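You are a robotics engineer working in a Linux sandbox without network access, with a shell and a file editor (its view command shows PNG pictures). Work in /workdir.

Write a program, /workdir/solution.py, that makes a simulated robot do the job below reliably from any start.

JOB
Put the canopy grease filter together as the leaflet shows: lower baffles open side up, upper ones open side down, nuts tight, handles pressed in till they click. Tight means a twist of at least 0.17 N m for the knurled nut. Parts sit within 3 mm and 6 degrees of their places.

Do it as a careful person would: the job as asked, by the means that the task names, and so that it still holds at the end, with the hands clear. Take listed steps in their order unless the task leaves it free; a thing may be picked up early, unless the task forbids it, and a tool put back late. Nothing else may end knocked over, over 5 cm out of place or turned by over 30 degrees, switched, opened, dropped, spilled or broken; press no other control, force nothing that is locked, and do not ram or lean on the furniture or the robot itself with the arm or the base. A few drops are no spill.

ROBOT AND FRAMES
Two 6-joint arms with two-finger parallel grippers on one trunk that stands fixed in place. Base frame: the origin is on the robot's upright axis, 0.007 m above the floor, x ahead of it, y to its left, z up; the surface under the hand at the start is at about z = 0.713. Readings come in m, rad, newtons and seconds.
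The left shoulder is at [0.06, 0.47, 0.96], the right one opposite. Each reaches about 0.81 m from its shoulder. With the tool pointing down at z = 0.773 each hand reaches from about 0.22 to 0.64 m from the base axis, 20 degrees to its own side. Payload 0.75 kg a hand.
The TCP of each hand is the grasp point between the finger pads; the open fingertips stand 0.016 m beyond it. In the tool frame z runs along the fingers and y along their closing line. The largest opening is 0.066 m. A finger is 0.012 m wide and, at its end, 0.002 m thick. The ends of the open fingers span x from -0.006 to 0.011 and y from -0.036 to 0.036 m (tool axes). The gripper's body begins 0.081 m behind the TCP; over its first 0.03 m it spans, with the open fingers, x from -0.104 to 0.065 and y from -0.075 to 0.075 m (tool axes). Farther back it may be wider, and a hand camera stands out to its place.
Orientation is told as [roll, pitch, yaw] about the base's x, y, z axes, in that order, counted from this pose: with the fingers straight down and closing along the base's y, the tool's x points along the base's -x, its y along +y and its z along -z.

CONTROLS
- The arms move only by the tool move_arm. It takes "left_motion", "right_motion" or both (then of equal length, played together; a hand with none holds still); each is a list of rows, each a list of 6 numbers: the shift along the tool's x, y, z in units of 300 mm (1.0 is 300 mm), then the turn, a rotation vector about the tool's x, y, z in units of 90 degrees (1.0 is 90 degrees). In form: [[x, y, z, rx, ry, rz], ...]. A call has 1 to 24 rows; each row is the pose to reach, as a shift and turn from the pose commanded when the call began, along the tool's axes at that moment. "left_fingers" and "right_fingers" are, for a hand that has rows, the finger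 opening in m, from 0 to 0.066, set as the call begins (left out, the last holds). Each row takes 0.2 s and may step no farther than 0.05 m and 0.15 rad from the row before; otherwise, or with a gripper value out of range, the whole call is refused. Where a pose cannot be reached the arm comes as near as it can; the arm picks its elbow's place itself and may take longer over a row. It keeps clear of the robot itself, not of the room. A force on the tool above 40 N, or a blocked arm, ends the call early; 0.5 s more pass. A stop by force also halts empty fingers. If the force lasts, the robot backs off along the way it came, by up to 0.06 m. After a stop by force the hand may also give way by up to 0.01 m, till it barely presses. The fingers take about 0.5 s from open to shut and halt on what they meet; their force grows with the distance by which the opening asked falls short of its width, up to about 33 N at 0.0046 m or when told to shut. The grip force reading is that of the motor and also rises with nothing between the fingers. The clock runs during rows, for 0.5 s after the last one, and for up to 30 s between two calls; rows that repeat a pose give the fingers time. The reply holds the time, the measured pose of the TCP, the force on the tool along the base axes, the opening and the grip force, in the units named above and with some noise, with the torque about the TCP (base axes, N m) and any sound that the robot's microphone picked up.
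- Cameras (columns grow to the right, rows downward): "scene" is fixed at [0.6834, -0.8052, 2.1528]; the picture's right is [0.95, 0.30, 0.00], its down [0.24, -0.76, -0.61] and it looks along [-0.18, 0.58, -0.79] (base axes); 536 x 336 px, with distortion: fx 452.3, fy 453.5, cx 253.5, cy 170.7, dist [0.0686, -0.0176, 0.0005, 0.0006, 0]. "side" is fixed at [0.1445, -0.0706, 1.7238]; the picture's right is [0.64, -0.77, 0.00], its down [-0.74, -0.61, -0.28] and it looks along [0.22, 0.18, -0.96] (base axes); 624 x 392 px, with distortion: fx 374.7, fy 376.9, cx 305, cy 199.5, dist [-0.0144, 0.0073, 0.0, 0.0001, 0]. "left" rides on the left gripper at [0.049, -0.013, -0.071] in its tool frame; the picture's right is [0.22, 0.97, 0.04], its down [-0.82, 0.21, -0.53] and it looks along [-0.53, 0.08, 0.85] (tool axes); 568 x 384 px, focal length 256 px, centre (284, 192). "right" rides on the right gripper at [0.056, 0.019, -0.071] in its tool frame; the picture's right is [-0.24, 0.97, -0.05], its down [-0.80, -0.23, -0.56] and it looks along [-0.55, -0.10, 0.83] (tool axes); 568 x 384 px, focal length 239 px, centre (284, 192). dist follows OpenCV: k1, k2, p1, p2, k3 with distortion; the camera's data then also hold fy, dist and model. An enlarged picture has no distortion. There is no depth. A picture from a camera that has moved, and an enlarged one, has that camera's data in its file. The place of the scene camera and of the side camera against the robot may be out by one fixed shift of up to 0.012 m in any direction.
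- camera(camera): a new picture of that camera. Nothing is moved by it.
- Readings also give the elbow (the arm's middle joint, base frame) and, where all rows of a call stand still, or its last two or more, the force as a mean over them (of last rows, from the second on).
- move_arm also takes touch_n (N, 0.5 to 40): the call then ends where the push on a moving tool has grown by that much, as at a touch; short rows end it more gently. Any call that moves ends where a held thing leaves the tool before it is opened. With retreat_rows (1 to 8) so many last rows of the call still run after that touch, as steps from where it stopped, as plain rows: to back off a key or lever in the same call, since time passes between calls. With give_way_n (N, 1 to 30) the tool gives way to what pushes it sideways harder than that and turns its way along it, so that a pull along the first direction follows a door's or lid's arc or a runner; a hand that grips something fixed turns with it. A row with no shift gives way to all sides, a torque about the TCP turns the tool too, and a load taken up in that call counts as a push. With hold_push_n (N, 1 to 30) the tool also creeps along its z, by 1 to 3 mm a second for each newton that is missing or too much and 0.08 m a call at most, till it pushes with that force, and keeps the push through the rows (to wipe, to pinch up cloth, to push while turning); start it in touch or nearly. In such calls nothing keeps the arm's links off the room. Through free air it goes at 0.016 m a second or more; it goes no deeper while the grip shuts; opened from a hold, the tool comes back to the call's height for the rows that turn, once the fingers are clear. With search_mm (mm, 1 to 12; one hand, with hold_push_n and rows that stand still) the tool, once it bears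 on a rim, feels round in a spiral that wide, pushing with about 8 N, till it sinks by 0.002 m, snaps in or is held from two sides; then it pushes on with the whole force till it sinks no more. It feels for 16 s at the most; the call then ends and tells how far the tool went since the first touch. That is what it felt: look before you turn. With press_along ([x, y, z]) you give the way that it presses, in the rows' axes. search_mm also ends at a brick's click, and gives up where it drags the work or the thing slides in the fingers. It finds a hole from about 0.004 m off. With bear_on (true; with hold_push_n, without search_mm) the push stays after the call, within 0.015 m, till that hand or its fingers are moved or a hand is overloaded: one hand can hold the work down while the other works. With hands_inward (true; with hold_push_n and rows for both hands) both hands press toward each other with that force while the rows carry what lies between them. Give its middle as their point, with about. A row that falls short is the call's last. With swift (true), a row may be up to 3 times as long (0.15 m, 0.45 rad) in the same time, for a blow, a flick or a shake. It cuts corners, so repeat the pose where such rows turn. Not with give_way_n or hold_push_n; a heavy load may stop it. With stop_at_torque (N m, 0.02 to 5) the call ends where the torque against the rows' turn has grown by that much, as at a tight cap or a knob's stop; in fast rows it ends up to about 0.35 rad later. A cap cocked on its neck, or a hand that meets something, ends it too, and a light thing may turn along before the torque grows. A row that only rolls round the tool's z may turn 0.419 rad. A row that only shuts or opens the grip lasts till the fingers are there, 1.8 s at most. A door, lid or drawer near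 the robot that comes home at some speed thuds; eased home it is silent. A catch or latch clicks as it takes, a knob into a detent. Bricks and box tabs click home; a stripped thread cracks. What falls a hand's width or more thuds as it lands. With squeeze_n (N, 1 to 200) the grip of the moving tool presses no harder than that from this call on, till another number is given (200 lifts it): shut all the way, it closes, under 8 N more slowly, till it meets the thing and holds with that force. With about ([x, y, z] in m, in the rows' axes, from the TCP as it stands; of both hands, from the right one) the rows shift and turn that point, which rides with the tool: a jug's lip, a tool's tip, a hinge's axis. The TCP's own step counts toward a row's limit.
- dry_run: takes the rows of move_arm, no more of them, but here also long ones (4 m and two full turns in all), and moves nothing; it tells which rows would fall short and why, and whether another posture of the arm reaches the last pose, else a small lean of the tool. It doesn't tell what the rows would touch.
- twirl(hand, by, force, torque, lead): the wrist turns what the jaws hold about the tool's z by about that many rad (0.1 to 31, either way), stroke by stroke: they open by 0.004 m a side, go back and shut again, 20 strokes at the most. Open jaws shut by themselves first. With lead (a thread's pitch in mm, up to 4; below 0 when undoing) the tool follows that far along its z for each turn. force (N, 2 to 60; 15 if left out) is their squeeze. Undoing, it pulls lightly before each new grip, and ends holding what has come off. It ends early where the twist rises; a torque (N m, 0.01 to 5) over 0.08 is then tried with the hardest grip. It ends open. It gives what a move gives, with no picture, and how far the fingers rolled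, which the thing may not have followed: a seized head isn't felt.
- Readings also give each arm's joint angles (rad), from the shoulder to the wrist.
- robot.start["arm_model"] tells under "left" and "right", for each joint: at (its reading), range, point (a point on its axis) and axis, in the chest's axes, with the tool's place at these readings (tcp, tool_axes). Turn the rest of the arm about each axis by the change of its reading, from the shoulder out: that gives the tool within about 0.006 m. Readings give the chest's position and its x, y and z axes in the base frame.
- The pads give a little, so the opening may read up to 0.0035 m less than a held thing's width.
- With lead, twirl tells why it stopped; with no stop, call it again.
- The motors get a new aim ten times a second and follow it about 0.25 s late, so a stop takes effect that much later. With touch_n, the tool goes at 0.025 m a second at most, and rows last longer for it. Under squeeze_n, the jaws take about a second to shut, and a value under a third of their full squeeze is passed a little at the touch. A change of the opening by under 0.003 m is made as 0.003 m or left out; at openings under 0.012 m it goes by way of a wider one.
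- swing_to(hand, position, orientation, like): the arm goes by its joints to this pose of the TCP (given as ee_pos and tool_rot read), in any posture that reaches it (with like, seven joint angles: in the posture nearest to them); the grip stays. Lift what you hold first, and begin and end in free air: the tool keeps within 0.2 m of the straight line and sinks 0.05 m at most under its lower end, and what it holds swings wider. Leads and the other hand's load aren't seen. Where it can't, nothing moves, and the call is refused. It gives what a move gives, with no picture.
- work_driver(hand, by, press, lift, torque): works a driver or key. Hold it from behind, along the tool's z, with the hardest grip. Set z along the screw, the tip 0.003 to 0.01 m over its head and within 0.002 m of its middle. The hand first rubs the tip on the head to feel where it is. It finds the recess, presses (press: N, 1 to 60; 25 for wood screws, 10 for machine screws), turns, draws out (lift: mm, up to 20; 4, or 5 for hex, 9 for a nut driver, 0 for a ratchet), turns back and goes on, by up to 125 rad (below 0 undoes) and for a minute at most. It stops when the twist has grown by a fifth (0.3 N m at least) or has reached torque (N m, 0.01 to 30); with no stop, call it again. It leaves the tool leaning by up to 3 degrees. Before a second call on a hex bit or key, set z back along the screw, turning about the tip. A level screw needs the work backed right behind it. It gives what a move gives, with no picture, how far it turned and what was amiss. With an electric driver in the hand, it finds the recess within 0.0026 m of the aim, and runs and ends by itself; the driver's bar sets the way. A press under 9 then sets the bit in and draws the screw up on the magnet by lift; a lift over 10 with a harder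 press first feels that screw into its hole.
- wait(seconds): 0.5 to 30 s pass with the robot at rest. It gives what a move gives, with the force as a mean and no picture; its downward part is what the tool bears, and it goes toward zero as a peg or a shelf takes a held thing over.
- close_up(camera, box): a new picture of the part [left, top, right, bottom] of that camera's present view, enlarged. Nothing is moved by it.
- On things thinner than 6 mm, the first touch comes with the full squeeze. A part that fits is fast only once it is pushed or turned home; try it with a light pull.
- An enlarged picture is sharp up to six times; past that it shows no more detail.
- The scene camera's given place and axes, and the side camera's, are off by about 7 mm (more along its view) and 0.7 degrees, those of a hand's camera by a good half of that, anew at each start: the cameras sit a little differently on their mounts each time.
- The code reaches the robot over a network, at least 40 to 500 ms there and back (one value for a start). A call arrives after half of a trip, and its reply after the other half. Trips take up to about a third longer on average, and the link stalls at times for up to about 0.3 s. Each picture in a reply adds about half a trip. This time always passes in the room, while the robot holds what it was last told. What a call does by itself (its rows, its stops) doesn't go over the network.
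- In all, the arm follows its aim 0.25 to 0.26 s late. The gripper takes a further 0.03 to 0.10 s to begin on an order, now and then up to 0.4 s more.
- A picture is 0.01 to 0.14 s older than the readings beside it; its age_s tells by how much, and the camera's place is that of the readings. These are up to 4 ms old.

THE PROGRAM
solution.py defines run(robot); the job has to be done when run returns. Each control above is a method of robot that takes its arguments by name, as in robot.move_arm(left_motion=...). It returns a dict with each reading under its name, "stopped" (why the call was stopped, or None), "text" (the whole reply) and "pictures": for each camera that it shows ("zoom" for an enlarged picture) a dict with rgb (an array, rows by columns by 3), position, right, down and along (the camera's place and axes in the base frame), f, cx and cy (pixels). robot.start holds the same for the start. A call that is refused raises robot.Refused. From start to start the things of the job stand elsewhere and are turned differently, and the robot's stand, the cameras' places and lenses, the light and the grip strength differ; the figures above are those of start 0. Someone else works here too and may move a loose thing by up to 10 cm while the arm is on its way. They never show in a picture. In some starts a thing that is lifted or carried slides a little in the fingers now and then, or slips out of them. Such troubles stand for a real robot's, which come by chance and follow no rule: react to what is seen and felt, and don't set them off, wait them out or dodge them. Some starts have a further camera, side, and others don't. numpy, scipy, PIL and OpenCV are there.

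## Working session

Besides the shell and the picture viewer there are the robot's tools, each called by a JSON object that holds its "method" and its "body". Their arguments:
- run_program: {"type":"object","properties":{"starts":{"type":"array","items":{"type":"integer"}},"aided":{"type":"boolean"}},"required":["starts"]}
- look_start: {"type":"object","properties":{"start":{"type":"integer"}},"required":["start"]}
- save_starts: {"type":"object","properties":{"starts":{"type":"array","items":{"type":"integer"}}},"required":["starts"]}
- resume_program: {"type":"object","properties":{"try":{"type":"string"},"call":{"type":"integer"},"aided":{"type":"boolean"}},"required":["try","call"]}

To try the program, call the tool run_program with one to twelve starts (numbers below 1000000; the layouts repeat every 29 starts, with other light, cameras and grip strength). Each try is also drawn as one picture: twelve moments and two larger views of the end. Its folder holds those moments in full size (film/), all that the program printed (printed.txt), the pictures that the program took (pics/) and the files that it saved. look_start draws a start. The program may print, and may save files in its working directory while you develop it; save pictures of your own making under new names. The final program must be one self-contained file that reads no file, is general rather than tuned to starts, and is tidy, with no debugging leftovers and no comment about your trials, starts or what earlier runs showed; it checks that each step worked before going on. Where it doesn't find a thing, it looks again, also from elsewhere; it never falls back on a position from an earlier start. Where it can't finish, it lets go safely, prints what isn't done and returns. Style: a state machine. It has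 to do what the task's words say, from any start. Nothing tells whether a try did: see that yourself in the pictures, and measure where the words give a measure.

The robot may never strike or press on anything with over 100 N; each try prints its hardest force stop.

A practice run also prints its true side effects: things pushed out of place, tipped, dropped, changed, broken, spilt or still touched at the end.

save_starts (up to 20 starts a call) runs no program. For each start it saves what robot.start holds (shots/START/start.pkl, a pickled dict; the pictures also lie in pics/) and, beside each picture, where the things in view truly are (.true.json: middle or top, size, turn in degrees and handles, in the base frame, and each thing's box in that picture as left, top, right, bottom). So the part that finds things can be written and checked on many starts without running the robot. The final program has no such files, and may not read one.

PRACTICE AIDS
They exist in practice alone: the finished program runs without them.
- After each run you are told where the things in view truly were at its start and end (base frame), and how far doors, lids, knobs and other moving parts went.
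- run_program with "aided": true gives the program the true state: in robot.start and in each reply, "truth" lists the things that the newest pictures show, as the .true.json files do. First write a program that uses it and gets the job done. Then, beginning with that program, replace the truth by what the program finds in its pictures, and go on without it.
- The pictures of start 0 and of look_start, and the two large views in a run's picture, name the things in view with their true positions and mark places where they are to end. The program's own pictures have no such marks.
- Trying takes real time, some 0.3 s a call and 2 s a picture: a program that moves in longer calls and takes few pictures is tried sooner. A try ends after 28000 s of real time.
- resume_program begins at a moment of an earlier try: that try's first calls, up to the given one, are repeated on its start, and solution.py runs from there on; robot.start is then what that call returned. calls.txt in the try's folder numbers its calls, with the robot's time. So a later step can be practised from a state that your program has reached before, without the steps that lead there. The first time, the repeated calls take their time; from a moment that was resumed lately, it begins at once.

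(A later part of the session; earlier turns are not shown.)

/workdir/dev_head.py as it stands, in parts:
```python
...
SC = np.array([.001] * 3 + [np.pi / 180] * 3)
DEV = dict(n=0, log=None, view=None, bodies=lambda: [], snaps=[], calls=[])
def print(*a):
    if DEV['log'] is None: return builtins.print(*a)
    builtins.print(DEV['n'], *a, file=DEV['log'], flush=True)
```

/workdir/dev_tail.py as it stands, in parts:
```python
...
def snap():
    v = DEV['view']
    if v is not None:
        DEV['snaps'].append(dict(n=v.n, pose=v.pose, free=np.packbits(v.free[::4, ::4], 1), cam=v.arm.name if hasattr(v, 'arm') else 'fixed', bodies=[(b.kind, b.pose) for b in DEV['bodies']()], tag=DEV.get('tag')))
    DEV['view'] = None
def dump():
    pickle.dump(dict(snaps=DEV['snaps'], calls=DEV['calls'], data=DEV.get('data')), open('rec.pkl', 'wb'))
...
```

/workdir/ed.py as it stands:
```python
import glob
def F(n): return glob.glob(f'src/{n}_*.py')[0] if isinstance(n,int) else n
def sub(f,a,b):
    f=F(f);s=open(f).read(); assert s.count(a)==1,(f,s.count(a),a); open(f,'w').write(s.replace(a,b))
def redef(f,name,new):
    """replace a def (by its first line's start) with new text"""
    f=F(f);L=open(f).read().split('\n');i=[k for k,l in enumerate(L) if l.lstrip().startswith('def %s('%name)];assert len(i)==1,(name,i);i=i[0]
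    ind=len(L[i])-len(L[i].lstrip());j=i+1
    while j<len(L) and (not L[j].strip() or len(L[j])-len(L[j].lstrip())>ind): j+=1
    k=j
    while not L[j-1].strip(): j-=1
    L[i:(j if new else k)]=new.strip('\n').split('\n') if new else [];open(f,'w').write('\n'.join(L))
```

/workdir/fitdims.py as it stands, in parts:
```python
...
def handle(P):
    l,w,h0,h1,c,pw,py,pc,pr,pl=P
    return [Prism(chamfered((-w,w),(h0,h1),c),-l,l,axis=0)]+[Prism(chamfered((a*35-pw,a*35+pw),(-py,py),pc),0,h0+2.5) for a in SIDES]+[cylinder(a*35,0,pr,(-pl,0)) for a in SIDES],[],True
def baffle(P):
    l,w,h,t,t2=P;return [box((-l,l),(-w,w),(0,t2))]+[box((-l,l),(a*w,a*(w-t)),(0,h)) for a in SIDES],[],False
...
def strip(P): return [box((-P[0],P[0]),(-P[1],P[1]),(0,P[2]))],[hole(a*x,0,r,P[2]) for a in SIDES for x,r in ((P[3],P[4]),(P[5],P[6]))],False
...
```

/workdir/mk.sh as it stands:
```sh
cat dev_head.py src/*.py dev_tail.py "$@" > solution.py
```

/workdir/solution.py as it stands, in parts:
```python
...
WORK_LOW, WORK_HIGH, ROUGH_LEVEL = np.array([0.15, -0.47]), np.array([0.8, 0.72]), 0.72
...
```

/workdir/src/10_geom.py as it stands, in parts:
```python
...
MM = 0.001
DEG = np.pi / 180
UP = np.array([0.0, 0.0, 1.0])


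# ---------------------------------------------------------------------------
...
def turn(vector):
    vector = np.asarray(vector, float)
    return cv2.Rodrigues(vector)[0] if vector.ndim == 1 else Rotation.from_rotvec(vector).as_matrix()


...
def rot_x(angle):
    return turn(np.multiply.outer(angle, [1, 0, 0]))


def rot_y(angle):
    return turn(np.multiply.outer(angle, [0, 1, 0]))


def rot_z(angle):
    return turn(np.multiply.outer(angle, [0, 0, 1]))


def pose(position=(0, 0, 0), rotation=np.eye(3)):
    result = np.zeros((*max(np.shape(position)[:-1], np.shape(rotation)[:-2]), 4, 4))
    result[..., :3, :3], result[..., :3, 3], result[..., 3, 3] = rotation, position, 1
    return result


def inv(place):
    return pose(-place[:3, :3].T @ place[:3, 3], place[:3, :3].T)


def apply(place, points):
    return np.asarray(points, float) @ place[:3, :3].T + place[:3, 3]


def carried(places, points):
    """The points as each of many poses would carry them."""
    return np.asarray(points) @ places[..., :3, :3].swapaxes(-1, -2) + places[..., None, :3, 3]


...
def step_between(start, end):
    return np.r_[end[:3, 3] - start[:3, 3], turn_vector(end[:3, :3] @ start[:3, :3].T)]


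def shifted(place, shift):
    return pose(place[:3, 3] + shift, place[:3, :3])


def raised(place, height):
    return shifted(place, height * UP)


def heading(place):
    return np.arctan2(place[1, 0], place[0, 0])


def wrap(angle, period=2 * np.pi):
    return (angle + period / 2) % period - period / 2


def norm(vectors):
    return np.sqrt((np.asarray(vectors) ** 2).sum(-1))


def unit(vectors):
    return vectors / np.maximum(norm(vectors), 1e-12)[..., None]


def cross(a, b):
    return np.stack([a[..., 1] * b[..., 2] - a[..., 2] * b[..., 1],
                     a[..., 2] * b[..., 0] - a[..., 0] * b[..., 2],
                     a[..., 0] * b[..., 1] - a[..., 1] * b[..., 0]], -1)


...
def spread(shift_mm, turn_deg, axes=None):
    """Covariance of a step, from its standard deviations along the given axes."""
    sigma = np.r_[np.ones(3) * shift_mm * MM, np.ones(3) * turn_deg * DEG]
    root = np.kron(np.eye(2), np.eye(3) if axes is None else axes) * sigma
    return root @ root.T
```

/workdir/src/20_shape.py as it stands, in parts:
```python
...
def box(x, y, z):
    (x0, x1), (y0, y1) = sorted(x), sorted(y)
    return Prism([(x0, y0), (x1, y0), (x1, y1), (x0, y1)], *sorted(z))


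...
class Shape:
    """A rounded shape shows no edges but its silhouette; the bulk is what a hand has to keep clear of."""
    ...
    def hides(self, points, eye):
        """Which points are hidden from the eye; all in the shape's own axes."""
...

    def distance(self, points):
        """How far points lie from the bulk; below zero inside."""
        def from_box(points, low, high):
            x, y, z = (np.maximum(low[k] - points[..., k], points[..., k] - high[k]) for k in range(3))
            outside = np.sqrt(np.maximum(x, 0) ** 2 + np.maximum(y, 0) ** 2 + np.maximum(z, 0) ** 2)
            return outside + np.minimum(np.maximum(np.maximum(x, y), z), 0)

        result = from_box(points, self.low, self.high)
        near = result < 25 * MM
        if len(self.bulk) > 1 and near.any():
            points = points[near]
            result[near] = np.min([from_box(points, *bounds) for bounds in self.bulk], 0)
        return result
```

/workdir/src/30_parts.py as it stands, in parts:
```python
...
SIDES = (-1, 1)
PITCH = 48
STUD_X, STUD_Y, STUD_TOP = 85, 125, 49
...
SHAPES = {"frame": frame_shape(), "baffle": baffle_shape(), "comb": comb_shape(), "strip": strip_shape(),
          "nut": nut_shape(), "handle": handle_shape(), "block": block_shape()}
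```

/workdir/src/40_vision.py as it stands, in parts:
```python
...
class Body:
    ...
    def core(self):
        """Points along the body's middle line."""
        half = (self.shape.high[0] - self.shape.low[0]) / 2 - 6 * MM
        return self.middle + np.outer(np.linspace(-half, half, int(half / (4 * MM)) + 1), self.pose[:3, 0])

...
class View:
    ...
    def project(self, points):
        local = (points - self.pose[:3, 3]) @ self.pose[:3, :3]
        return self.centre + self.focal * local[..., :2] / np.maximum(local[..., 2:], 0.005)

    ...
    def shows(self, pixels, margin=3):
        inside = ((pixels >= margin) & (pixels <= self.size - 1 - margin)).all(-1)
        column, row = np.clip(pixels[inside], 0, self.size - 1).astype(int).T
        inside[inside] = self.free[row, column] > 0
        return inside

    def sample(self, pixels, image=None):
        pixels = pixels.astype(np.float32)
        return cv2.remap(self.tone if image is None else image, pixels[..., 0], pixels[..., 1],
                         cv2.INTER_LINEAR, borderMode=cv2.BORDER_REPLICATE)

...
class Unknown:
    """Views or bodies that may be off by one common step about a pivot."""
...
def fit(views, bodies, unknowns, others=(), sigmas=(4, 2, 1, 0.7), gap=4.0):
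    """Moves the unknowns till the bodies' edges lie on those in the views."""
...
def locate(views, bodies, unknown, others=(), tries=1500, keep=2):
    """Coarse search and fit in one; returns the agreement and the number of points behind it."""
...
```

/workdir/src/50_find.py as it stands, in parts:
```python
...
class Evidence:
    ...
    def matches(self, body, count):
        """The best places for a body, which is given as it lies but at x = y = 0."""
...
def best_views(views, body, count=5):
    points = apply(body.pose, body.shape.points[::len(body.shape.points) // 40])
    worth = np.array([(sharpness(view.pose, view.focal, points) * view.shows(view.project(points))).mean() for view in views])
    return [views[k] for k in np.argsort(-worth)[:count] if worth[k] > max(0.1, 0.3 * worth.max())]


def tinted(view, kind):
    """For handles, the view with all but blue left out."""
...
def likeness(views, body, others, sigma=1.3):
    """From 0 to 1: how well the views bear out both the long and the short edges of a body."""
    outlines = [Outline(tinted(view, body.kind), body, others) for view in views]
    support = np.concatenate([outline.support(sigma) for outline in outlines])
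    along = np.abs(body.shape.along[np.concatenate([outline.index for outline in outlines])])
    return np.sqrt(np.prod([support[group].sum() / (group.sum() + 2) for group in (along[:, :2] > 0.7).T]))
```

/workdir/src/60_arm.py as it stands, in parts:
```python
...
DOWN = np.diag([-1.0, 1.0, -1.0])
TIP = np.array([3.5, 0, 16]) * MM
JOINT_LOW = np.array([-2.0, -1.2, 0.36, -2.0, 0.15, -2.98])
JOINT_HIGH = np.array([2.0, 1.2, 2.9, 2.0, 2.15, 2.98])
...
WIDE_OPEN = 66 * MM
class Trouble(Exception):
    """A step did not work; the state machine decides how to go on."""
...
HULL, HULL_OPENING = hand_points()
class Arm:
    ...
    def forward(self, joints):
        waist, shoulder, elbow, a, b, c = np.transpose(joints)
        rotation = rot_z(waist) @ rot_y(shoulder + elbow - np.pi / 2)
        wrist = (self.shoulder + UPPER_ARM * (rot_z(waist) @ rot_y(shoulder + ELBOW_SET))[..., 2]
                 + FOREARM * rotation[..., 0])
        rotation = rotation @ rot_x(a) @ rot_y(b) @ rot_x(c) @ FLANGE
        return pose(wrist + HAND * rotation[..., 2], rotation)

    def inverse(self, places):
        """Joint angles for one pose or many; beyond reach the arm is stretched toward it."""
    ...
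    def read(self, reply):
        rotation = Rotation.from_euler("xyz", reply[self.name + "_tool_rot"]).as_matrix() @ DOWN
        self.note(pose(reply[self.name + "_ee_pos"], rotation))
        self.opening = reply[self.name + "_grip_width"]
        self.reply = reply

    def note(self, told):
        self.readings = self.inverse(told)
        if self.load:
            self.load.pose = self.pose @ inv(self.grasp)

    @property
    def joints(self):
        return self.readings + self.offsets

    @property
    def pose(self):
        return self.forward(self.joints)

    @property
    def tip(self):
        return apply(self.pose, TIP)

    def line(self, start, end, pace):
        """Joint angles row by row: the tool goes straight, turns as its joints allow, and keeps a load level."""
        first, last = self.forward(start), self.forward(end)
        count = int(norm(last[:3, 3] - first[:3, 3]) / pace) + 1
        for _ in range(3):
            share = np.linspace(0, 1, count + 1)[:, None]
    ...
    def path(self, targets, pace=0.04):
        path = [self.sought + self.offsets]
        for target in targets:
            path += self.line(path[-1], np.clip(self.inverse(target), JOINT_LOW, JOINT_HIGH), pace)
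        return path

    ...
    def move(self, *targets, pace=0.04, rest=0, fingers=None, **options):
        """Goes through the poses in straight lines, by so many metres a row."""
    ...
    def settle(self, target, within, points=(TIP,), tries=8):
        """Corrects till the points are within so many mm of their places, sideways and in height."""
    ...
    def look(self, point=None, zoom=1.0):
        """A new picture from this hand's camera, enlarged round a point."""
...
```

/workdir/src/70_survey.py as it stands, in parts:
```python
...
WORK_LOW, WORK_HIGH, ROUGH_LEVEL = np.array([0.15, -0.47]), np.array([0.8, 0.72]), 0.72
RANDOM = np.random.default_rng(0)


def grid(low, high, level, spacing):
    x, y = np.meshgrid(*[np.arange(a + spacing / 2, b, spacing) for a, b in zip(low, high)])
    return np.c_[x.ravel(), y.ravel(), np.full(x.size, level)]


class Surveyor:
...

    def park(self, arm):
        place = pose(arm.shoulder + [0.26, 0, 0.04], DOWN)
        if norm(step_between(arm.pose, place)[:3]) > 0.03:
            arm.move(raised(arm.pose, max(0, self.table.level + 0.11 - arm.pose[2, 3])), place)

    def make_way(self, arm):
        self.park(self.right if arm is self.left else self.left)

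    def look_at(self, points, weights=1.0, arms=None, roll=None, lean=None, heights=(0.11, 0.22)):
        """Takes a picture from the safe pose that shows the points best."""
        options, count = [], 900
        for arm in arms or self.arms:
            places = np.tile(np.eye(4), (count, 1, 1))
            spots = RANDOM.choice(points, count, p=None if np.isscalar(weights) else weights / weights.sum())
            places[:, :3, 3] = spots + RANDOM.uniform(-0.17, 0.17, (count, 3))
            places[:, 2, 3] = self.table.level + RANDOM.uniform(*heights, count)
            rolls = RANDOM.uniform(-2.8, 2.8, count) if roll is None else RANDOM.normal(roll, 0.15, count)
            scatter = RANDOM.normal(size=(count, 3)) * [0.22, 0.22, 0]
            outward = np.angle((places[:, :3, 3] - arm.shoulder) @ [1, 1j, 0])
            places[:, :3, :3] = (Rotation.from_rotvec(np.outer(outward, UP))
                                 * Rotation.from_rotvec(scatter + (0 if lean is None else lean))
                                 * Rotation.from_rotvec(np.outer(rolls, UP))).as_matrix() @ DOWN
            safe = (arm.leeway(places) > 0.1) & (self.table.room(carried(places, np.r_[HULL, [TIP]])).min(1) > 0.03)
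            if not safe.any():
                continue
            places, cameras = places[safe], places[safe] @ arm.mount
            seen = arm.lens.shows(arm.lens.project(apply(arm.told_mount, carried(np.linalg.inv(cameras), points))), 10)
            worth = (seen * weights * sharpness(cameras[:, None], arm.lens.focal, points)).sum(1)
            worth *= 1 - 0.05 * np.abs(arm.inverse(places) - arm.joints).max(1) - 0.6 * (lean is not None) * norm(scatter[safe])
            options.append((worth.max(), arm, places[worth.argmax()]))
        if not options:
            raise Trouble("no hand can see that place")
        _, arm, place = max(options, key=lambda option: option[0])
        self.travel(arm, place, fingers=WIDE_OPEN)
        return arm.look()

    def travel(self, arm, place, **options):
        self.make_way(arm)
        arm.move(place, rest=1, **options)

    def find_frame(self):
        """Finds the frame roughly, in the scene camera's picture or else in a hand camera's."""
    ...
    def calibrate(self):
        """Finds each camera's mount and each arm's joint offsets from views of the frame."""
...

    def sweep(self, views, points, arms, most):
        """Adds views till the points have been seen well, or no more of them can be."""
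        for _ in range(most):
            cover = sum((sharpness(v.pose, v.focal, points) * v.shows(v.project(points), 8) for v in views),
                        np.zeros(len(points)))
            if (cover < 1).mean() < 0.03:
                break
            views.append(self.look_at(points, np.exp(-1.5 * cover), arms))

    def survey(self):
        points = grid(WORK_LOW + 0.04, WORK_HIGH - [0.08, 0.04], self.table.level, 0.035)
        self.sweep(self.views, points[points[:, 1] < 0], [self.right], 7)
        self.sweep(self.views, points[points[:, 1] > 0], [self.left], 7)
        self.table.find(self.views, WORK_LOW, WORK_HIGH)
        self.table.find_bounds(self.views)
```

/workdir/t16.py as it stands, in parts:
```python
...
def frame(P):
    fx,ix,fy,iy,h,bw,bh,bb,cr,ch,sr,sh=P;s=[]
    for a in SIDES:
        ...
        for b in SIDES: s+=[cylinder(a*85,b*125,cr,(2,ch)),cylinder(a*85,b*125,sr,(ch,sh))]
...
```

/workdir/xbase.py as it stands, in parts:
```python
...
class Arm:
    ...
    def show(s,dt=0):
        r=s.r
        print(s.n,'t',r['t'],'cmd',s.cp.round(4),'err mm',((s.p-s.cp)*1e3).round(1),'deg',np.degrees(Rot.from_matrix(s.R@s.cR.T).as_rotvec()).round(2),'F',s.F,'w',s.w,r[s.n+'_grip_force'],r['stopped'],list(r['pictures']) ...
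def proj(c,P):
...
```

```bash
cd /workdir && cat >> src/50_find.py <<'EOF'


def relief(view, baffle, others):
    """How unevenly a baffle's top is shaded when seen from the side; None if the view can't tell."""
    x, y = np.meshgrid(np.arange(-80, 81, 8) * MM, np.arange(-10, 11) * MM)
    top = apply(baffle.pose, np.dstack([x, y, np.full(x.shape, baffle.shape.high[2] * baffle.upright)]))
    pixels, eye = view.project(top), view.pose[:3, 3]
    shown = view.shows(pixels)
    for other in others:
        back = inv(other.pose)
        shown &= ~other.shape.hides(apply(back, top.reshape(-1, 3) - 2 * MM * UP), apply(back, eye)).reshape(x.shape)
    _, aside, above = apply(inv(baffle.pose), eye)
    if shown.all(0).sum() < 5 or not 0.4 < abs(aside / above) < 1.7:
        return None
    profile = view.sample(pixels[:, shown.all(0)]).mean(2)
    return np.ptp(np.median(profile - profile.mean(0), 1))
EOF
python - <<'EOF'
from ed import *
sub(40,'''    def distance(self, points):
        return self.shape''','''    @property
    def corners(self):
        return apply(self.pose, self.shape.corners)

    @property
    def upright(self):
        return self.pose[2, 2] > 0.7

    def distance(self, points):
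        return self.shape''')
EOF
cat > src/55_table.py <<'EOF'


KIT = {"comb": 2, "block": 1, "handle": 2, "strip": 2, "baffle": 9, "nut": 4}
LEAST_LIKENESS = {"comb": 0.5, "block": 0.5, "handle": 0.45, "strip": 0.58, "baffle": 0.6, "nut": 0.64}
UPSIDE_DOWN = pose([0, 0, 13.8 * MM], rot_x(np.pi))
STANCES = {"baffle": [np.eye(4), UPSIDE_DOWN],
           "handle": [pose([0, 0, 10 * MM]), pose([0, 0, 5 * MM], rot_x(np.pi / 2)),
                      pose([0, 0, 11 * MM], rot_x(np.pi / 2))]}


class Table:
    """What lies where: the frame, the loose parts, and the fitted parts with their seats in the frame."""

    def __init__(self, frame):
        self.frame, self.level, self.parts, self.fitted = frame, frame.pose[2, 3], [], {}
        self.wall = pose([0, 0.59, 0])
        self.leaflet = pose([0.58, 0.2, 0], rot_z(-np.pi / 2))
        self.area = None

    @property
    def assembly(self):
        return [self.frame, *self.fitted]

    @property
    def bodies(self):
        return self.assembly + self.parts

    def of_kind(self, kind):
        return [part for part in self.parts if part.kind == kind]

    def missing(self, kind):
        return KIT[kind] - sum(body.kind == kind for body in self.bodies)

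    def set_frame(self, place):
        self.frame.pose = pose([*place[:2, 3], self.level], rot_z(heading(place)))
        for part, seat in self.fitted.items():
            part.pose = self.frame.pose @ seat

    def overlaps(self, body):
        return any(min(other.distance(body.core).min(), 1 if other is self.frame else body.distance(other.core).min())
                   < (1 if "handle" in (body.kind, other.kind) else 6) * MM
                   for other in self.bodies if other is not body)

    def near(self, body):
        """The bodies that may hide some of this one."""
        return [other for other in self.bodies if other is not body and other.distance(body.core).min() < 45 * MM]

    def find(self, views, low, high):
        """Adds the parts still missing that the views show between these corners."""
        plain = Evidence(views, low, high, self.level)
        for kind in filter(self.missing, KIT):
            evidence = plain if kind != "handle" else Evidence([tinted(v, kind) for v in views], low, high, self.level)
            found = []
            for stance in STANCES.get(kind, [np.eye(4)]):
                for place in evidence.matches(Body(kind, raised(stance, self.level)), 3 * self.missing(kind) + 8):
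                    body = Body(kind, place)
                    best = best_views(views, body)
                    if best and not self.overlaps(body):
                        doubt = spread(3, [10, 5, 5], place[:3, :3]) if kind == "handle" else spread([3, 3, 0.6], [0.2, 0.2, 2])
                        fit([tinted(v, kind) for v in best], [body], [Unknown(body, doubt, body.middle)], self.near(body), (3, 2, 1.2), 6.0)
                        found.append((likeness(best, body, self.near(body)), body))
            out, missing = [], self.missing(kind)  #dev
            for share, body in sorted(found, key=lambda item: -item[0]):
                if not self.overlaps(body): out.append('%.2f' % share)  #dev
                if share > LEAST_LIKENESS[kind] and self.missing(kind) and not self.overlaps(body):
                    self.parts.append(body)
            print(kind, *out[:missing], '|', *out[missing:missing + 1])  #dev

    def check_face(self, views, baffle):
        """Corrects which way up a baffle lies; tells whether the views show that."""
        reliefs = [relief(view, baffle, self.near(baffle)) for view in best_views(views, baffle, 10)]
        reliefs = [value for value in reliefs if value is not None]
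        if reliefs and (np.median(reliefs) > 0.11) != baffle.upright:
            print('flip', baffle.middle, np.array(reliefs))  #dev
            baffle.pose = baffle.pose @ UPSIDE_DOWN
            doubt = spread([6, 1, 0.5], [0.2, 0.2, 0.5], baffle.pose[:3, :3])
            locate(best_views(views, baffle), [baffle], Unknown(baffle, doubt), self.near(baffle))
        return bool(reliefs)

    def find_bounds(self, views):
        """Finds the foot of the wall on the left and that of the leaflet behind the parts."""
        corners = np.concatenate([body.corners for body in self.bodies])
        self.area = cv2.convexHull(np.float32(corners[:, :2]))[:, 0]
        line = Body("line", pose(self.level * UP), Shape([box((-205, 205), (0, 0.3), (0, 0.3))], spacing=4 * MM))

        def foot(low, high, way, play):
            for place in Evidence(views, low, high, self.level).matches(line, 40):
                turned = wrap(heading(place) - way, np.pi)
                place = pose(place[:3, 3], rot_z(way + turned))
                x, y, _ = apply(inv(place), corners).T
                if abs(turned) < play and -0.12 < y[np.abs(x) < 0.17].max(initial=-1) < 6 * MM:
                    yield place

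        x, y, _ = self.frame.pose[:3, 3]
        self.wall = next(foot((0.15, corners[:, 1].max() - 0.05), (0.9, 0.9), 0, 0.35), pose([0, corners[:, 1].max(), 0]))
        across = heading(self.wall) - np.pi / 2
        self.leaflet = next((place for place in foot((x + 0.12, -0.15), (0.9, 0.6), across, 0.07) if abs(place[1, 3] - y) < 0.13),
                            pose([corners[np.abs(corners[:, 1] - y) < 0.17, 0].max(), y, 0], rot_z(across)))
        print("bounds", [(v[:2, 3], round(heading(v) / DEG)) for v in (self.wall, self.leaflet)])  #dev

    def room(self, points):
        """How far points stay from the wall, the leaning leaflet and the robot's own base plate."""
        wall = -apply(inv(self.wall), points)[..., 1]
        local = apply(inv(self.leaflet), points)
        leaflet = np.maximum(np.abs(local[..., 0]) - 0.22, 0.6 * (points[..., 2] - self.level) - 0.8 * local[..., 1])
        plate = np.maximum(points[..., 0] - 0.175, points[..., 2] - 0.86)
        return np.minimum(np.minimum(wall, leaflet), plate)

    def distance(self, points, ignore=()):
        """How far points stay from the room and all things in it, up to 25 mm."""
        result = np.minimum(self.room(points), 25 * MM)
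        x, y, z = np.moveaxis(points, -1, 0)
        for body in self.bodies:
            if body not in ignore:
                low, high = body.corners.min(0) - 25 * MM, body.corners.max(0) + 25 * MM
                near = (z < high[2]) & (y > low[1]) & (y < high[1]) & (x > low[0]) & (x < high[0])
                if near.any():
                    result[near] = np.minimum(result[near], body.distance(points[near]))
        return result

    def clearance(self, places, opening, ignore=()):
        """How much room a hand has at each of these poses; it needs more, the farther from its fingertips."""
        points = carried(places, HULL + opening * HULL_OPENING)
        above_table = np.where(HULL_OPENING[:, 1] == 0, points[..., 2] - self.level, 1)
        return (np.minimum(self.distance(points, ignore), above_table) - 0.04 * (TIP[2] - HULL[:, 2])).min(-1)

    def free_spots(self, part, count):
        """Poses, as level as the part's present one, at which it would lie well clear of all else."""
        cell, low = 2 * MM, self.area.min(0) - 0.2
        free = np.zeros(((np.ptp(self.area, axis=0) + 0.4) / cell).astype(int)[::-1], np.uint8)
        cv2.fillConvexPoly(free, np.int32((self.area - low) / cell), 1)
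        free = cv2.dilate(free, np.ones((9, 9), np.uint8))
        for body in self.bodies:
            if body is not part:
                cv2.fillConvexPoly(free, cv2.convexHull(np.int32((body.corners[:, :2] - low) / cell)), 0)
        room = cv2.distanceTransform(free, cv2.DIST_L2, 3) * cell
        lying = Body(part.kind, pose(rotation=levelled(part.pose[:3, :3])))
        lying.pose = shifted(lying.pose, -np.r_[lying.middle[:2], lying.corners[:, 2].min()])
        spots = np.c_[RANDOM.uniform(self.area.min(0), self.area.max(0), (count, 2)), np.full(count, self.level)]
        places = pose(spots, rot_z(RANDOM.uniform(-np.pi, np.pi, count)))
        column, row = np.moveaxis((carried(places, lying.core)[..., :2] - low) / cell, -1, 0).astype(int)
        width = np.ptp(lying.corners @ cross(UP, lying.pose[:3, 0]))
        return places[room[row, column].min(1) > width / 2 + 13 * MM] @ lying.pose
EOF
python - <<'EOF'
from ed import *
sub(10,'''def wrap(''','''def levelled(rotation):
    """The nearest rotation that has one of its axes upright."""
    axis = np.abs(rotation[2]).argmax()
    lean = cross(rotation[:, axis] * np.sign(rotation[2, axis]), UP)
    return turn(unit(lean) * np.arcsin(norm(lean))) @ rotation


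def wrap(''')
sub(10,'''UP = np.array([0.0, 0.0, 1.0])
''','''UP = np.array([0.0, 0.0, 1.0])
RANDOM = np.random.default_rng(0)
''')
sub(70,'RANDOM = np.random.default_rng(0)\n','')
redef(70,'make_way','')
redef(70,'park','''
    def park(self, arm):
        place = pose(arm.shoulder + [0.26, 0, 0.04], DOWN)
        if norm(step_between(arm.pose, place)[:3]) > 0.03:
            arm.move(*self.route(arm, place))

    def route(self, arm, place):
        """Poses that lead up, over everything and down to this one, with the load kept low."""
        load = [arm.load] * bool(arm.load)
        body = [apply(inv(arm.pose), np.r_[part.corners, part.core]) for part in load]
        lowest = np.concatenate([[TIP], *body])
        height = max(b.corners[:, 2].max() for b in self.table.bodies if b not in load) + 14 * MM
        start, end = (raised(p, max(0, height - apply(p, lowest)[:, 2].min())) for p in (arm.pose, place))
        middle = arm.line(arm.inverse(start), np.clip(arm.inverse(end), JOINT_LOW, JOINT_HIGH), 0.04)
        options = []
        for attempt in range(40):
            detour = RANDOM.normal(size=3) * (0.02 + 0.002 * attempt)
            via = [shifted(arm.forward(middle[len(middle) * k // 3]), [*detour[:2], abs(detour[2]) / 2])
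                   for k in (1, 2) if attempt]
            places = arm.forward(np.array(arm.path([start, *via, end])[len(arm.path([start])) - 1:]))
            room = self.table.clearance(places, arm.opening, load)
            for points in body:
                points = carried(places, points)
                room = np.minimum(room, np.minimum(self.table.distance(points, load), points[..., 2] - self.table.level).min(1))
            options.append((room.min(), via))
            if room.min() > min(10 * MM, room[0] - MM, room[-1] - MM):
                break
        room_left, via = max(options, key=lambda option: option[0])
        if attempt: print('route', attempt, round(room_left / MM), room[[0, -1]] / MM)  #dev
        return [start, *via, end, place]
''')
redef(70,'travel','''
    def travel(self, arm, place, **options):
        self.park(self.right if arm is self.left else self.left)
        arm.move(*self.route(arm, place), rest=1, **options)
''')
sub(70,'''            safe = (arm.leeway(places) > 0.1) & (self.table.room(carried(places, np.r_[HULL, [TIP]])).min(1) > 0.03)
''','''            safe = arm.leeway(places) > 0.1
            safe[safe] = self.table.room(carried(places[safe], HULL + WIDE_OPEN * HULL_OPENING)).min(1) > 0.03
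''')
redef(70,'survey','''
    def survey(self):
        """Looks over the table till the whole kit is found."""
        table = self.table
        points = grid(WORK_LOW + 0.04, WORK_HIGH - [0.08, 0.04], table.level, 0.035)
        self.sweep(self.views, points[points[:, 1] < 0], [self.right], 7)
        self.sweep(self.views, points[points[:, 1] > 0], [self.left], 7)
        for attempt in range(6):
            table.find(self.views, WORK_LOW, WORK_HIGH)
            unsure = [baffle for baffle in table.of_kind("baffle") if not table.check_face(self.views, baffle)]
            if any(map(table.missing, KIT)):
                self.sweep(self.views, points[table.room(points) > 0], self.arms, 4, 2 + attempt)
            elif sum(baffle.upright for baffle in table.of_kind("baffle")) != 5:
                self.views += [self.look_at(baffle.core) for baffle in unsure or table.of_kind("baffle")]
            else:
                break
        table.find_bounds(self.views)
''')
sub(70,'def sweep(self, views, points, arms, most):','def sweep(self, views, points, arms, most, times=1):')
sub(70,'(cover < 1).mean()','(cover < times).mean()')
EOF
cat > src/75_plan.py <<'EOF'


# ---------------------------------------------------------------------------
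# Choosing grasps. A grasp is the pose of the tool in the axes of the part.
# ---------------------------------------------------------------------------

# For each kind, in mm: the width between the fingers, where along it, and how far below its top.
GRIPS = {"baffle": (30, (0, -10, 10, -22, 22), (10, 5)),
         "comb": (18, (0,), (10, 6)),
         "strip": (18, (0, -10, 10), (6,)),
         "nut": (22, (0,), (9,)),
         "handle": (10, (0,), (10,)),
         "block": (60, (0, -15, 15), (8,))}
PITCHES = np.array([0, -10, 10, -20, 20, -28, 28, -35, 35, -41, 41])
ROLLS = np.array([0, -8, 8, -15, 15])


def grasps_for(part):
    """Grasps from above across the part's width, and what each costs."""
    width, offsets, depths = GRIPS[part.kind]
    yaws = np.arange(0, 360, 15 if part.kind == "nut" else 180)
    offset, depth, yaw, pitch, roll = np.array(list(itertools.product(offsets, depths, yaws, PITCHES, ROLLS))).T
    cost = (offset / 15) ** 2 + 0.1 * (max(depths) - depth) + 0.5 * (pitch / 30) ** 2 + (roll / 8) ** 2
    up = np.round(levelled(part.pose[:3, :3])[2])
    axes = np.c_[[1, 0, 0], cross(up, np.eye(3)[0]), up]
    low, high = part.shape.bulk[0]
    height = abs((high - low) @ up)
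    depth = np.minimum(depth, height / MM - 1 - 5 * np.abs(np.sin(pitch * DEG)) - (width / 2 + 3) * np.abs(np.sin(roll * DEG)))
    tips = np.c_[offset * MM, 0 * offset, height / 2 - depth * MM]
    grasps = pose((low + high) / 2, axes) @ pose(tips, rot_z(yaw * DEG) @ rot_x(roll * DEG) @ rot_y(pitch * DEG) @ DOWN)
    holds = depth + 4 * np.abs(np.sin(pitch * DEG)) - width / 2 * np.abs(np.sin(roll * DEG)) > 1.9
    return grasps[holds] @ pose(-TIP), cost[holds]


def turned_seats(kind, seats):
    """Each seat in all the turns in which the part fits it."""
    turns = pose(rotation=rot_z(np.arange(0, 360, 45 if kind == "nut" else 180) * DEG))
    return np.concatenate([seat @ turns for seat in seats])


class Planner(Surveyor):
    def effort(self, arm, places, part, least=3 * MM):
        """What it costs to have the hand on a part at each of these poses; infinite where it can't be."""
        leeway = arm.leeway(places.reshape(-1, 4, 4)).reshape(places.shape[:-2])
        cost = np.where(leeway > 0.02, np.maximum(0, 1 - leeway / 0.25), np.inf)
        if least is not None and np.isfinite(cost).any():
            room = self.table.clearance(places[np.isfinite(cost)], GRIPS[part.kind][0] * MM, self.with_riders(part))
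            cost[np.isfinite(cost)] += np.where(room > least, 3 * np.maximum(0, 1 - room / (11 * MM)), np.inf)
        return cost

    def with_riders(self, part):
        """The part, and for the block the handles that stand in it."""
        return [part] + [handle for handle in self.table.of_kind("handle") if part.kind == "block"
                         and handle.upright and part.distance(handle.core).max() < 25 * MM]

    def seat_efforts(self, arm, part, grasps, seats):
        """For each grasp, what it costs to bring the part to the handiest of the seats."""
        places = (self.table.frame.pose @ turned_seats(part.kind, seats))[:, None] @ grasps
        handiest = np.argsort(self.effort(arm, places, part, None), 0, "stable")[:2]
        return self.effort(arm, places[handiest, np.arange(len(grasps))], part, MM).min(0)

    def best_grasp(self, part, seats):
        """The cost, arm and grasp to take a part with; one that doesn't reach a seat costs more."""
        grasps, cost = grasps_for(part)
        options = []
        for arm in self.arms:
            total = cost + self.effort(arm, part.pose @ grasps, part)
            usable = np.isfinite(total)
            if seats and usable.any():
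                total[usable] += np.minimum(self.seat_efforts(arm, part, grasps[usable], seats) + cost[usable], 5)
            options.append((total.min(), arm, grasps[total.argmin()]))
        return min(options, key=lambda option: option[0])

    def best_spot(self, arm, seats):
        """Where to put the load down: close by, and so that a hand can take it on to a seat."""
        part = arm.load
        spots = self.table.free_spots(part, 30000)
        cost = self.effort(arm, spots @ arm.grasp, part, None) if len(spots) else np.zeros(0)
        if not np.isfinite(cost).any():
            raise Trouble(f"there is no room to put the {part.kind} down")
        spots, cost = spots[np.isfinite(cost)][:400], cost[np.isfinite(cost)][:400]
        cost = self.effort(arm, spots @ arm.grasp, part) + 3 * norm(spots[:, :3, 3] - part.pose[:3, 3])
        cost += 0.1 * np.abs(arm.inverse(spots @ arm.grasp) - arm.joints).max(1)
        if seats:
            grasps, onward = grasps_for(part)
            options = []
            for taker in self.arms:
                total = 2 * onward + self.seat_efforts(taker, part, grasps, seats)
                best = np.argsort(total)[:12]
                places = spots[:, None] @ grasps[best]
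                pick = (self.effort(taker, places, part, None) + total[best]).argmin(1)
                options.append(self.effort(taker, places[np.arange(len(spots)), pick], part) + total[best][pick])
            cost += np.minimum(np.min(options, 0), 10 + 30 * norm(spots[:, :3, 3] - self.table.frame.middle))
        if not np.isfinite(cost.min()):
            raise Trouble(f"there is no room to put the {part.kind} down")
        print('spot', len(spots), round(cost.min(), 2), spots[cost.argmin(), :2, 3])  #dev
        return spots[cost.argmin()]
EOF
cat > src/80_handle.py <<'EOF'


# ---------------------------------------------------------------------------
# Handling one part: taking it, putting it down, lowering it into its seat.
# ---------------------------------------------------------------------------

class Handler(Planner):
    def confirm(self, part, view):
        """Refines where a loose part lies; tells whether it is there at all."""
        before, others = part.pose, self.table.near(part)
        doubt = spread(2, 3) if part.kind == "handle" else spread([2.5, 2.5, 0.6], [0.3, 0.3, 1.5])
        locate([tinted(view, part.kind)], [part], Unknown(part, doubt, part.middle), others, 500)
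        share = likeness([view], part, others)
        print('confirm', part.kind, round(share, 2), step_between(before, part.pose) / SC)  #dev
        return share > 0.42

    def take(self, arm, part, grasp):
        width = GRIPS[part.kind][0] * MM
        self.travel(arm, raised(part.pose @ grasp, 45 * MM), fingers=WIDE_OPEN)
        DEV['tag'] = 'pick'  #dev
        if not self.confirm(part, arm.look()):
            raise Trouble(f"the {part.kind} is not where it was")
        place = part.pose @ grasp
        room = self.table.clearance(place, width, self.with_riders(part))
        gap = np.clip(room / 2, 1.5 * MM, min(6 * MM, (WIDE_OPEN - width) / 2))
        above = raised(place, part.corners[:, 2].max() - apply(place, TIP)[2] + 7 * MM)
        arm.move(above, pace=0.012, rest=1, fingers=width + 2 * gap)
        arm.settle(above, (min(gap / MM / 2, 2), 3))
        a = DEV['settle']  #dev
        arm.move(place, pace=0.006, rest=1)
        arm.settle(place, (3, 1), tries=3)
        arm.move(rest=1, fingers=0)
        print('take', arm.name, part.kind, 'room', round(room / MM, 1), a, DEV['settle'], 'w', arm.opening / MM, arm.reply[arm.name + '_grip_force'], step_between(place, arm.pose) / SC)  #dev
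        if not -4.5 * MM < arm.opening - width < 2 * MM:
            arm.move(rest=1, fingers=arm.opening + 2 * gap)
            raise Trouble(f"the {part.kind} is not between the fingers")
        across = place[:3, 1]
        centred = shifted(part.pose, across * (across @ (arm.tip - apply(place, TIP))))
        arm.load, arm.grasp = part, inv(centred) @ arm.pose
        arm.move(raised(place, 35 * MM), pace=0.012, rest=1)
        self.check_load(arm, arm.look())

    def check_load(self, arm, view, doubt=1.0):
        """Finds how the part sits in the fingers."""
        part, before = arm.load, arm.grasp
        unknown = Unknown(part, doubt ** 2 * spread([2.5, 0.5, 2], [3, 3, 1], arm.pose[:3, :3]), arm.tip)
        share, _ = locate([tinted(view, part.kind)], [part], unknown, tries=800)
        arm.grasp = inv(part.pose) @ arm.pose
        print('load', round(share, 2), _, step_between(np.eye(4), before @ inv(arm.grasp)) / SC)  #dev
        if share < 0.4:
            raise Trouble(f"the {part.kind} does not show in the fingers")

    def check_frame(self, view):
        """Finds where the frame stands as seen from this view; tells whether it is there at all."""
        table = self.table
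        table.set_frame(table.frame.pose)
        unknown = Unknown(table.assembly, spread([2, 2, 0.7], [0.2, 0.2, 0.7]))
        share, count = locate([view], table.assembly, unknown, table.parts, 500)
        print('frame', round(share, 2), count, unknown.total / SC)  #dev
        return share > 0.45 and count > 60

    def let_go(self, arm):
        place, arm.load = arm.forward(arm.sought + arm.offsets), None
        arm.move(rest=2, fingers=arm.opening + 10 * MM)
        arm.move(raised(place, 35 * MM), pace=0.012)

    def put_down(self, arm, spot):
        self.travel(arm, raised(spot @ arm.grasp, 12 * MM))
        arm.settle(raised(spot @ arm.grasp, 12 * MM), (3, 2))
        arm.move(spot @ arm.grasp, pace=0.005, rest=1)
        arm.settle(spot @ arm.grasp, (4, 1.5), tries=2)
        arm.load.pose = pose([*arm.load.pose[:2, 3], spot[2, 3]], levelled(arm.load.pose[:3, :3]))
        self.let_go(arm)

    def misfit(self, part, seat):
        """For each end of a part, how far it is from its seat, along the frame's axes."""
        ends = np.outer(SIDES, [part.shape.high[0], 0, 0])
        return apply(inv(self.table.frame.pose) @ part.pose, ends) - apply(seat, ends)

    def lower_in(self, arm, seat, entry, release):
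        """Lines the load up over its seat and lowers it between the guides, which begin at entry."""
        part, table = arm.load, self.table

        def place(height):
            return table.frame.pose @ raised(seat, height) @ arm.grasp

        self.travel(arm, place(entry + 10 * MM))
        for _ in range(6):
            DEV['tag'] = 'over'  #dev
            view = arm.look()
            self.check_load(arm, view, 0.5)
            if not self.check_frame(view):
                raise Trouble("the frame is not where it was")
            ends = apply(inv(arm.pose), part.core[[0, -1]])
            arm.settle(place(entry + 2.5 * MM), (0.7, 1.2), ends)
            arm.move(place(release), pace=0.003, rest=1)
            print('lower', DEV['settle'], self.misfit(part, seat).ravel() / MM)  #dev
            DEV['tag'] = 'in'  #dev
            self.check_load(arm, arm.look())
            print('   in', self.misfit(part, seat).ravel() / MM)  #dev
            if self.misfit(part, seat)[:, 2].max() < release + 4 * MM:
                return
            arm.move(place(entry + 8 * MM), pace=0.008, rest=1)
        raise Trouble(f"the {part.kind} does not go in")
EOF
cat > src/90_job.py <<'EOF'


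# ---------------------------------------------------------------------------
# The job, as a state machine. Each state is a method that returns the next.
# ---------------------------------------------------------------------------

Step = collections.namedtuple("Step", "name kind seats entry release")
CROSSWISE = rot_z(np.pi / 2)
STEPS = [
    Step("lower baffles", "baffle", [pose(np.array([0, k * PITCH, 2]) * MM) for k in range(-2, 3)], 26 * MM, MM),
    Step("combs", "comb", [pose(np.array([a * STUD_X, 0, 16]) * MM, CROSSWISE) for a in SIDES], 33 * MM, 6 * MM),
    Step("upper baffles", "baffle", [pose(np.array([0, (k + 0.5) * PITCH, 20]) * MM) @ UPSIDE_DOWN for k in range(-2, 2)], 14 * MM, MM),
    Step("clamp strips", "strip", [pose(np.array([a * STUD_X, 0, 34]) * MM, CROSSWISE) for a in SIDES], 15 * MM, MM),
]


class Job(Handler):
    def __init__(self, robot):
        super().__init__(robot)
        self.step = self.arm = None

    def free_seats(self, step):
        return [seat for seat in step.seats
                if all(norm(seat[:3, 3] - taken[:3, 3]) > MM for taken in self.table.fitted.values())]

    def prepare(self):
        self.find_frame()
        self.calibrate()
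        self.survey()
        return self.choose

    def choose(self):
        table = self.table
        table.set_frame(table.frame.pose)
        self.step = next((step for step in STEPS if self.free_seats(step)), None)
        if self.step is None:
            return None
        strays = [part for part in table.parts if (np.abs(apply(inv(table.frame.pose), part.middle)[:2]) < [0.1, 0.14]).all()]
        if strays:
            self.part = min(strays, key=lambda part: part.kind != "block")
            return self.clear
        return self.fetch

    def clear(self):
        part = self.part
        riders = {rider: inv(part.pose) @ rider.pose for rider in self.with_riders(part)[1:]}
        cost, arm, grasp = self.best_grasp(part, [])
        print('== clear', part.kind, cost)  #dev
        self.take(arm, part, grasp)
        self.put_down(arm, self.best_spot(arm, []))
        for rider, place in riders.items():
            rider.pose = part.pose @ place
        return self.choose

    def fetch(self):
        step = self.step
        seats = [raised(seat, step.release) for seat in self.free_seats(step)]
        parts = [part for part in self.table.of_kind(step.kind) if part.upright == (seats[0][2, 2] > 0)]
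        cost, self.arm, grasp, part = min(((*self.best_grasp(part, seats), part) for part in parts), key=lambda option: option[0])
        print('== fetch', step.name, round(cost, 2), self.arm.name, part.middle[:2], apply(grasp, TIP) / MM, grasp[:3, 2])  #dev
        if not np.isfinite(cost):
            raise Trouble(f"no {step.kind} can be taken")
        self.take(self.arm, part, grasp)
        return self.bring

    def bring(self):
        arm, step, part = self.arm, self.step, self.arm.load
        seats = turned_seats(step.kind, self.free_seats(step))
        cost = self.effort(arm, raised(self.table.frame.pose, step.release) @ seats @ arm.grasp, part, MM)
        cost -= 0.5 * norm((self.table.frame.pose @ seats)[:, :3, 3] - arm.shoulder)
        cost += 0.1 * np.abs(arm.inverse(self.table.frame.pose @ seats @ arm.grasp) - arm.joints).max(1)
        if not np.isfinite(cost.min()):
            self.put_down(arm, self.best_spot(arm, [raised(seat, step.release) for seat in self.free_seats(step)]))
            return self.choose
        seat = seats[cost.argmin()]
        self.lower_in(arm, seat, step.entry, step.release)
        self.let_go(arm)
        self.table.parts.remove(part)
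        self.table.fitted[part] = seat
        return self.choose
EOF
sed -i '1s/^/import collections\n/' src/10_geom.py
cat > e5.py <<'EOF'
RESUME = None
def checkpoint(J, state):
    J.views = []
    for a in J.arms: a.masks = {}; a.lens.rgb = a.lens.tone = None
    keep = [(b, b.shape) for b in J.table.bodies]
    for b, _ in keep: b.shape = None
    os.makedirs('ck', exist_ok=True)
    class P(pickle.Pickler):
        def persistent_id(s, o):
            if isinstance(o, type) and o.__name__ in globals() and globals()[o.__name__] is o and o.__module__ == Job.__module__: return o.__name__
    import gzip
    P(gzip.open('ck/%d.pkl' % (DEV['n'] + DEV.get('n0', 0)), 'wb', 1)).dump((J, state.__name__))
    for b, s in keep: b.shape = s
def restore(f):
    import gzip
    class U(pickle.Unpickler):
        def persistent_load(s, n): return globals()[n]
    J, name = U(gzip.open(f)).load()
    for b in J.table.bodies: b.shape = SHAPES[b.kind]
    DEV['bodies'] = lambda: J.table.bodies; DEV['n0'] = int(f.split('/')[-1][:-4])
    return J, getattr(J, name)
def begin(robot):
    if robot.start['t'] > 1: return restore(open('/workdir/resume.txt').read().strip())
    J = Job(robot); return J, J.prepare
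def main(robot):
    J, state = begin(robot)
    while state:
        state = state()
        if state and state.__name__ == 'choose': snap(); checkpoint(J, state)
EOF
sh mk.sh e5.py; python -c "import solution"
```

```text
(no output)
```

{"method": "run_program", "body": {"starts": [0,3,5,10]}}

```text
start 0: the program ran to its end; ended at 382 s after 269 calls; force stops 0; side effects: gf baffle4 is still touched; picture: runs/014_start0/film.png
truly, at the start (base frame, m): 
truly, at the end (base frame, m): 
"solution.py", line 1666, in main
    state = state()
  File "solution.py", line 1601, in bring
    self.lower_in(arm, seat, step.entry, step.release)
    ~~~~~~~~~~~~~^^^^^^^^^^^^^^^^^^^^^^^^^^^^^^^^^^^^^
  File "solution.py", line 1525, in lower_in
    raise Trouble(f"the {part.kind} does not go in")
<run_path>.Trouble: the baffle does not go in

calls 269 real 344 cpu 16

start 3: the program ran to its end; ended at 417 s after 303 calls; force stops 0; side effects: gf baffle5 is still touched; picture: runs/014_start3/film.png
truly, at the start (base frame, m): 
truly, at the end (base frame, m): 
"solution.py", line 1666, in main
    state = state()
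  File "solution.py", line 1601, in bring
    self.lower_in(arm, seat, step.entry, step.release)
    ~~~~~~~~~~~~~^^^^^^^^^^^^^^^^^^^^^^^^^^^^^^^^^^^^^
  File "solution.py", line 1525, in lower_in
    raise Trouble(f"the {part.kind} does not go in")
<run_path>.Trouble: the baffle does not go in

calls 303 real 384 cpu 16

start 5: the program ran to its end; ended at 139 s after 73 calls; force stops 0; side effects: gf rack is still touched; picture: runs/014_start5/film.png
truly, at the start (base frame, m): 
truly, at the end (base frame, m): 
, line 1666, in main
    state = state()
  File "solution.py", line 1575, in clear
    self.put_down(arm, self.best_spot(arm, []))
                       ~~~~~~~~~~~~~~^^^^^^^^^
  File "solution.py", line 1419, in best_spot
    raise Trouble(f"there is no room to put the {part.kind} down")
<run_path>.Trouble: there is no room to put the block down

calls 73 real 114 cpu 9

start 10: the program ran to its end; ended at 139 s after 75 calls; force stops 0; side effects: none; picture: runs/014_start10/film.png
truly, at the start (base frame, m): 
truly, at the end (base frame, m): 
M), pace=0.012, rest=1)
    ~~~~~~~~^^^^^^^^^^^^^^^^^^^^^^^^^^^^^^^^^^^^^^^^^^^^
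  File "solution.py", line 1072, in move
    raise Trouble(f"the {self.name} arm was stopped: {self.reply['stopped']}")
<run_path>.Trouble: the left arm was stopped: stopped in row 4 (left hand): the held thing left the tool; the commanded pose is now the measured one

calls 75 real 113 cpu 10
```

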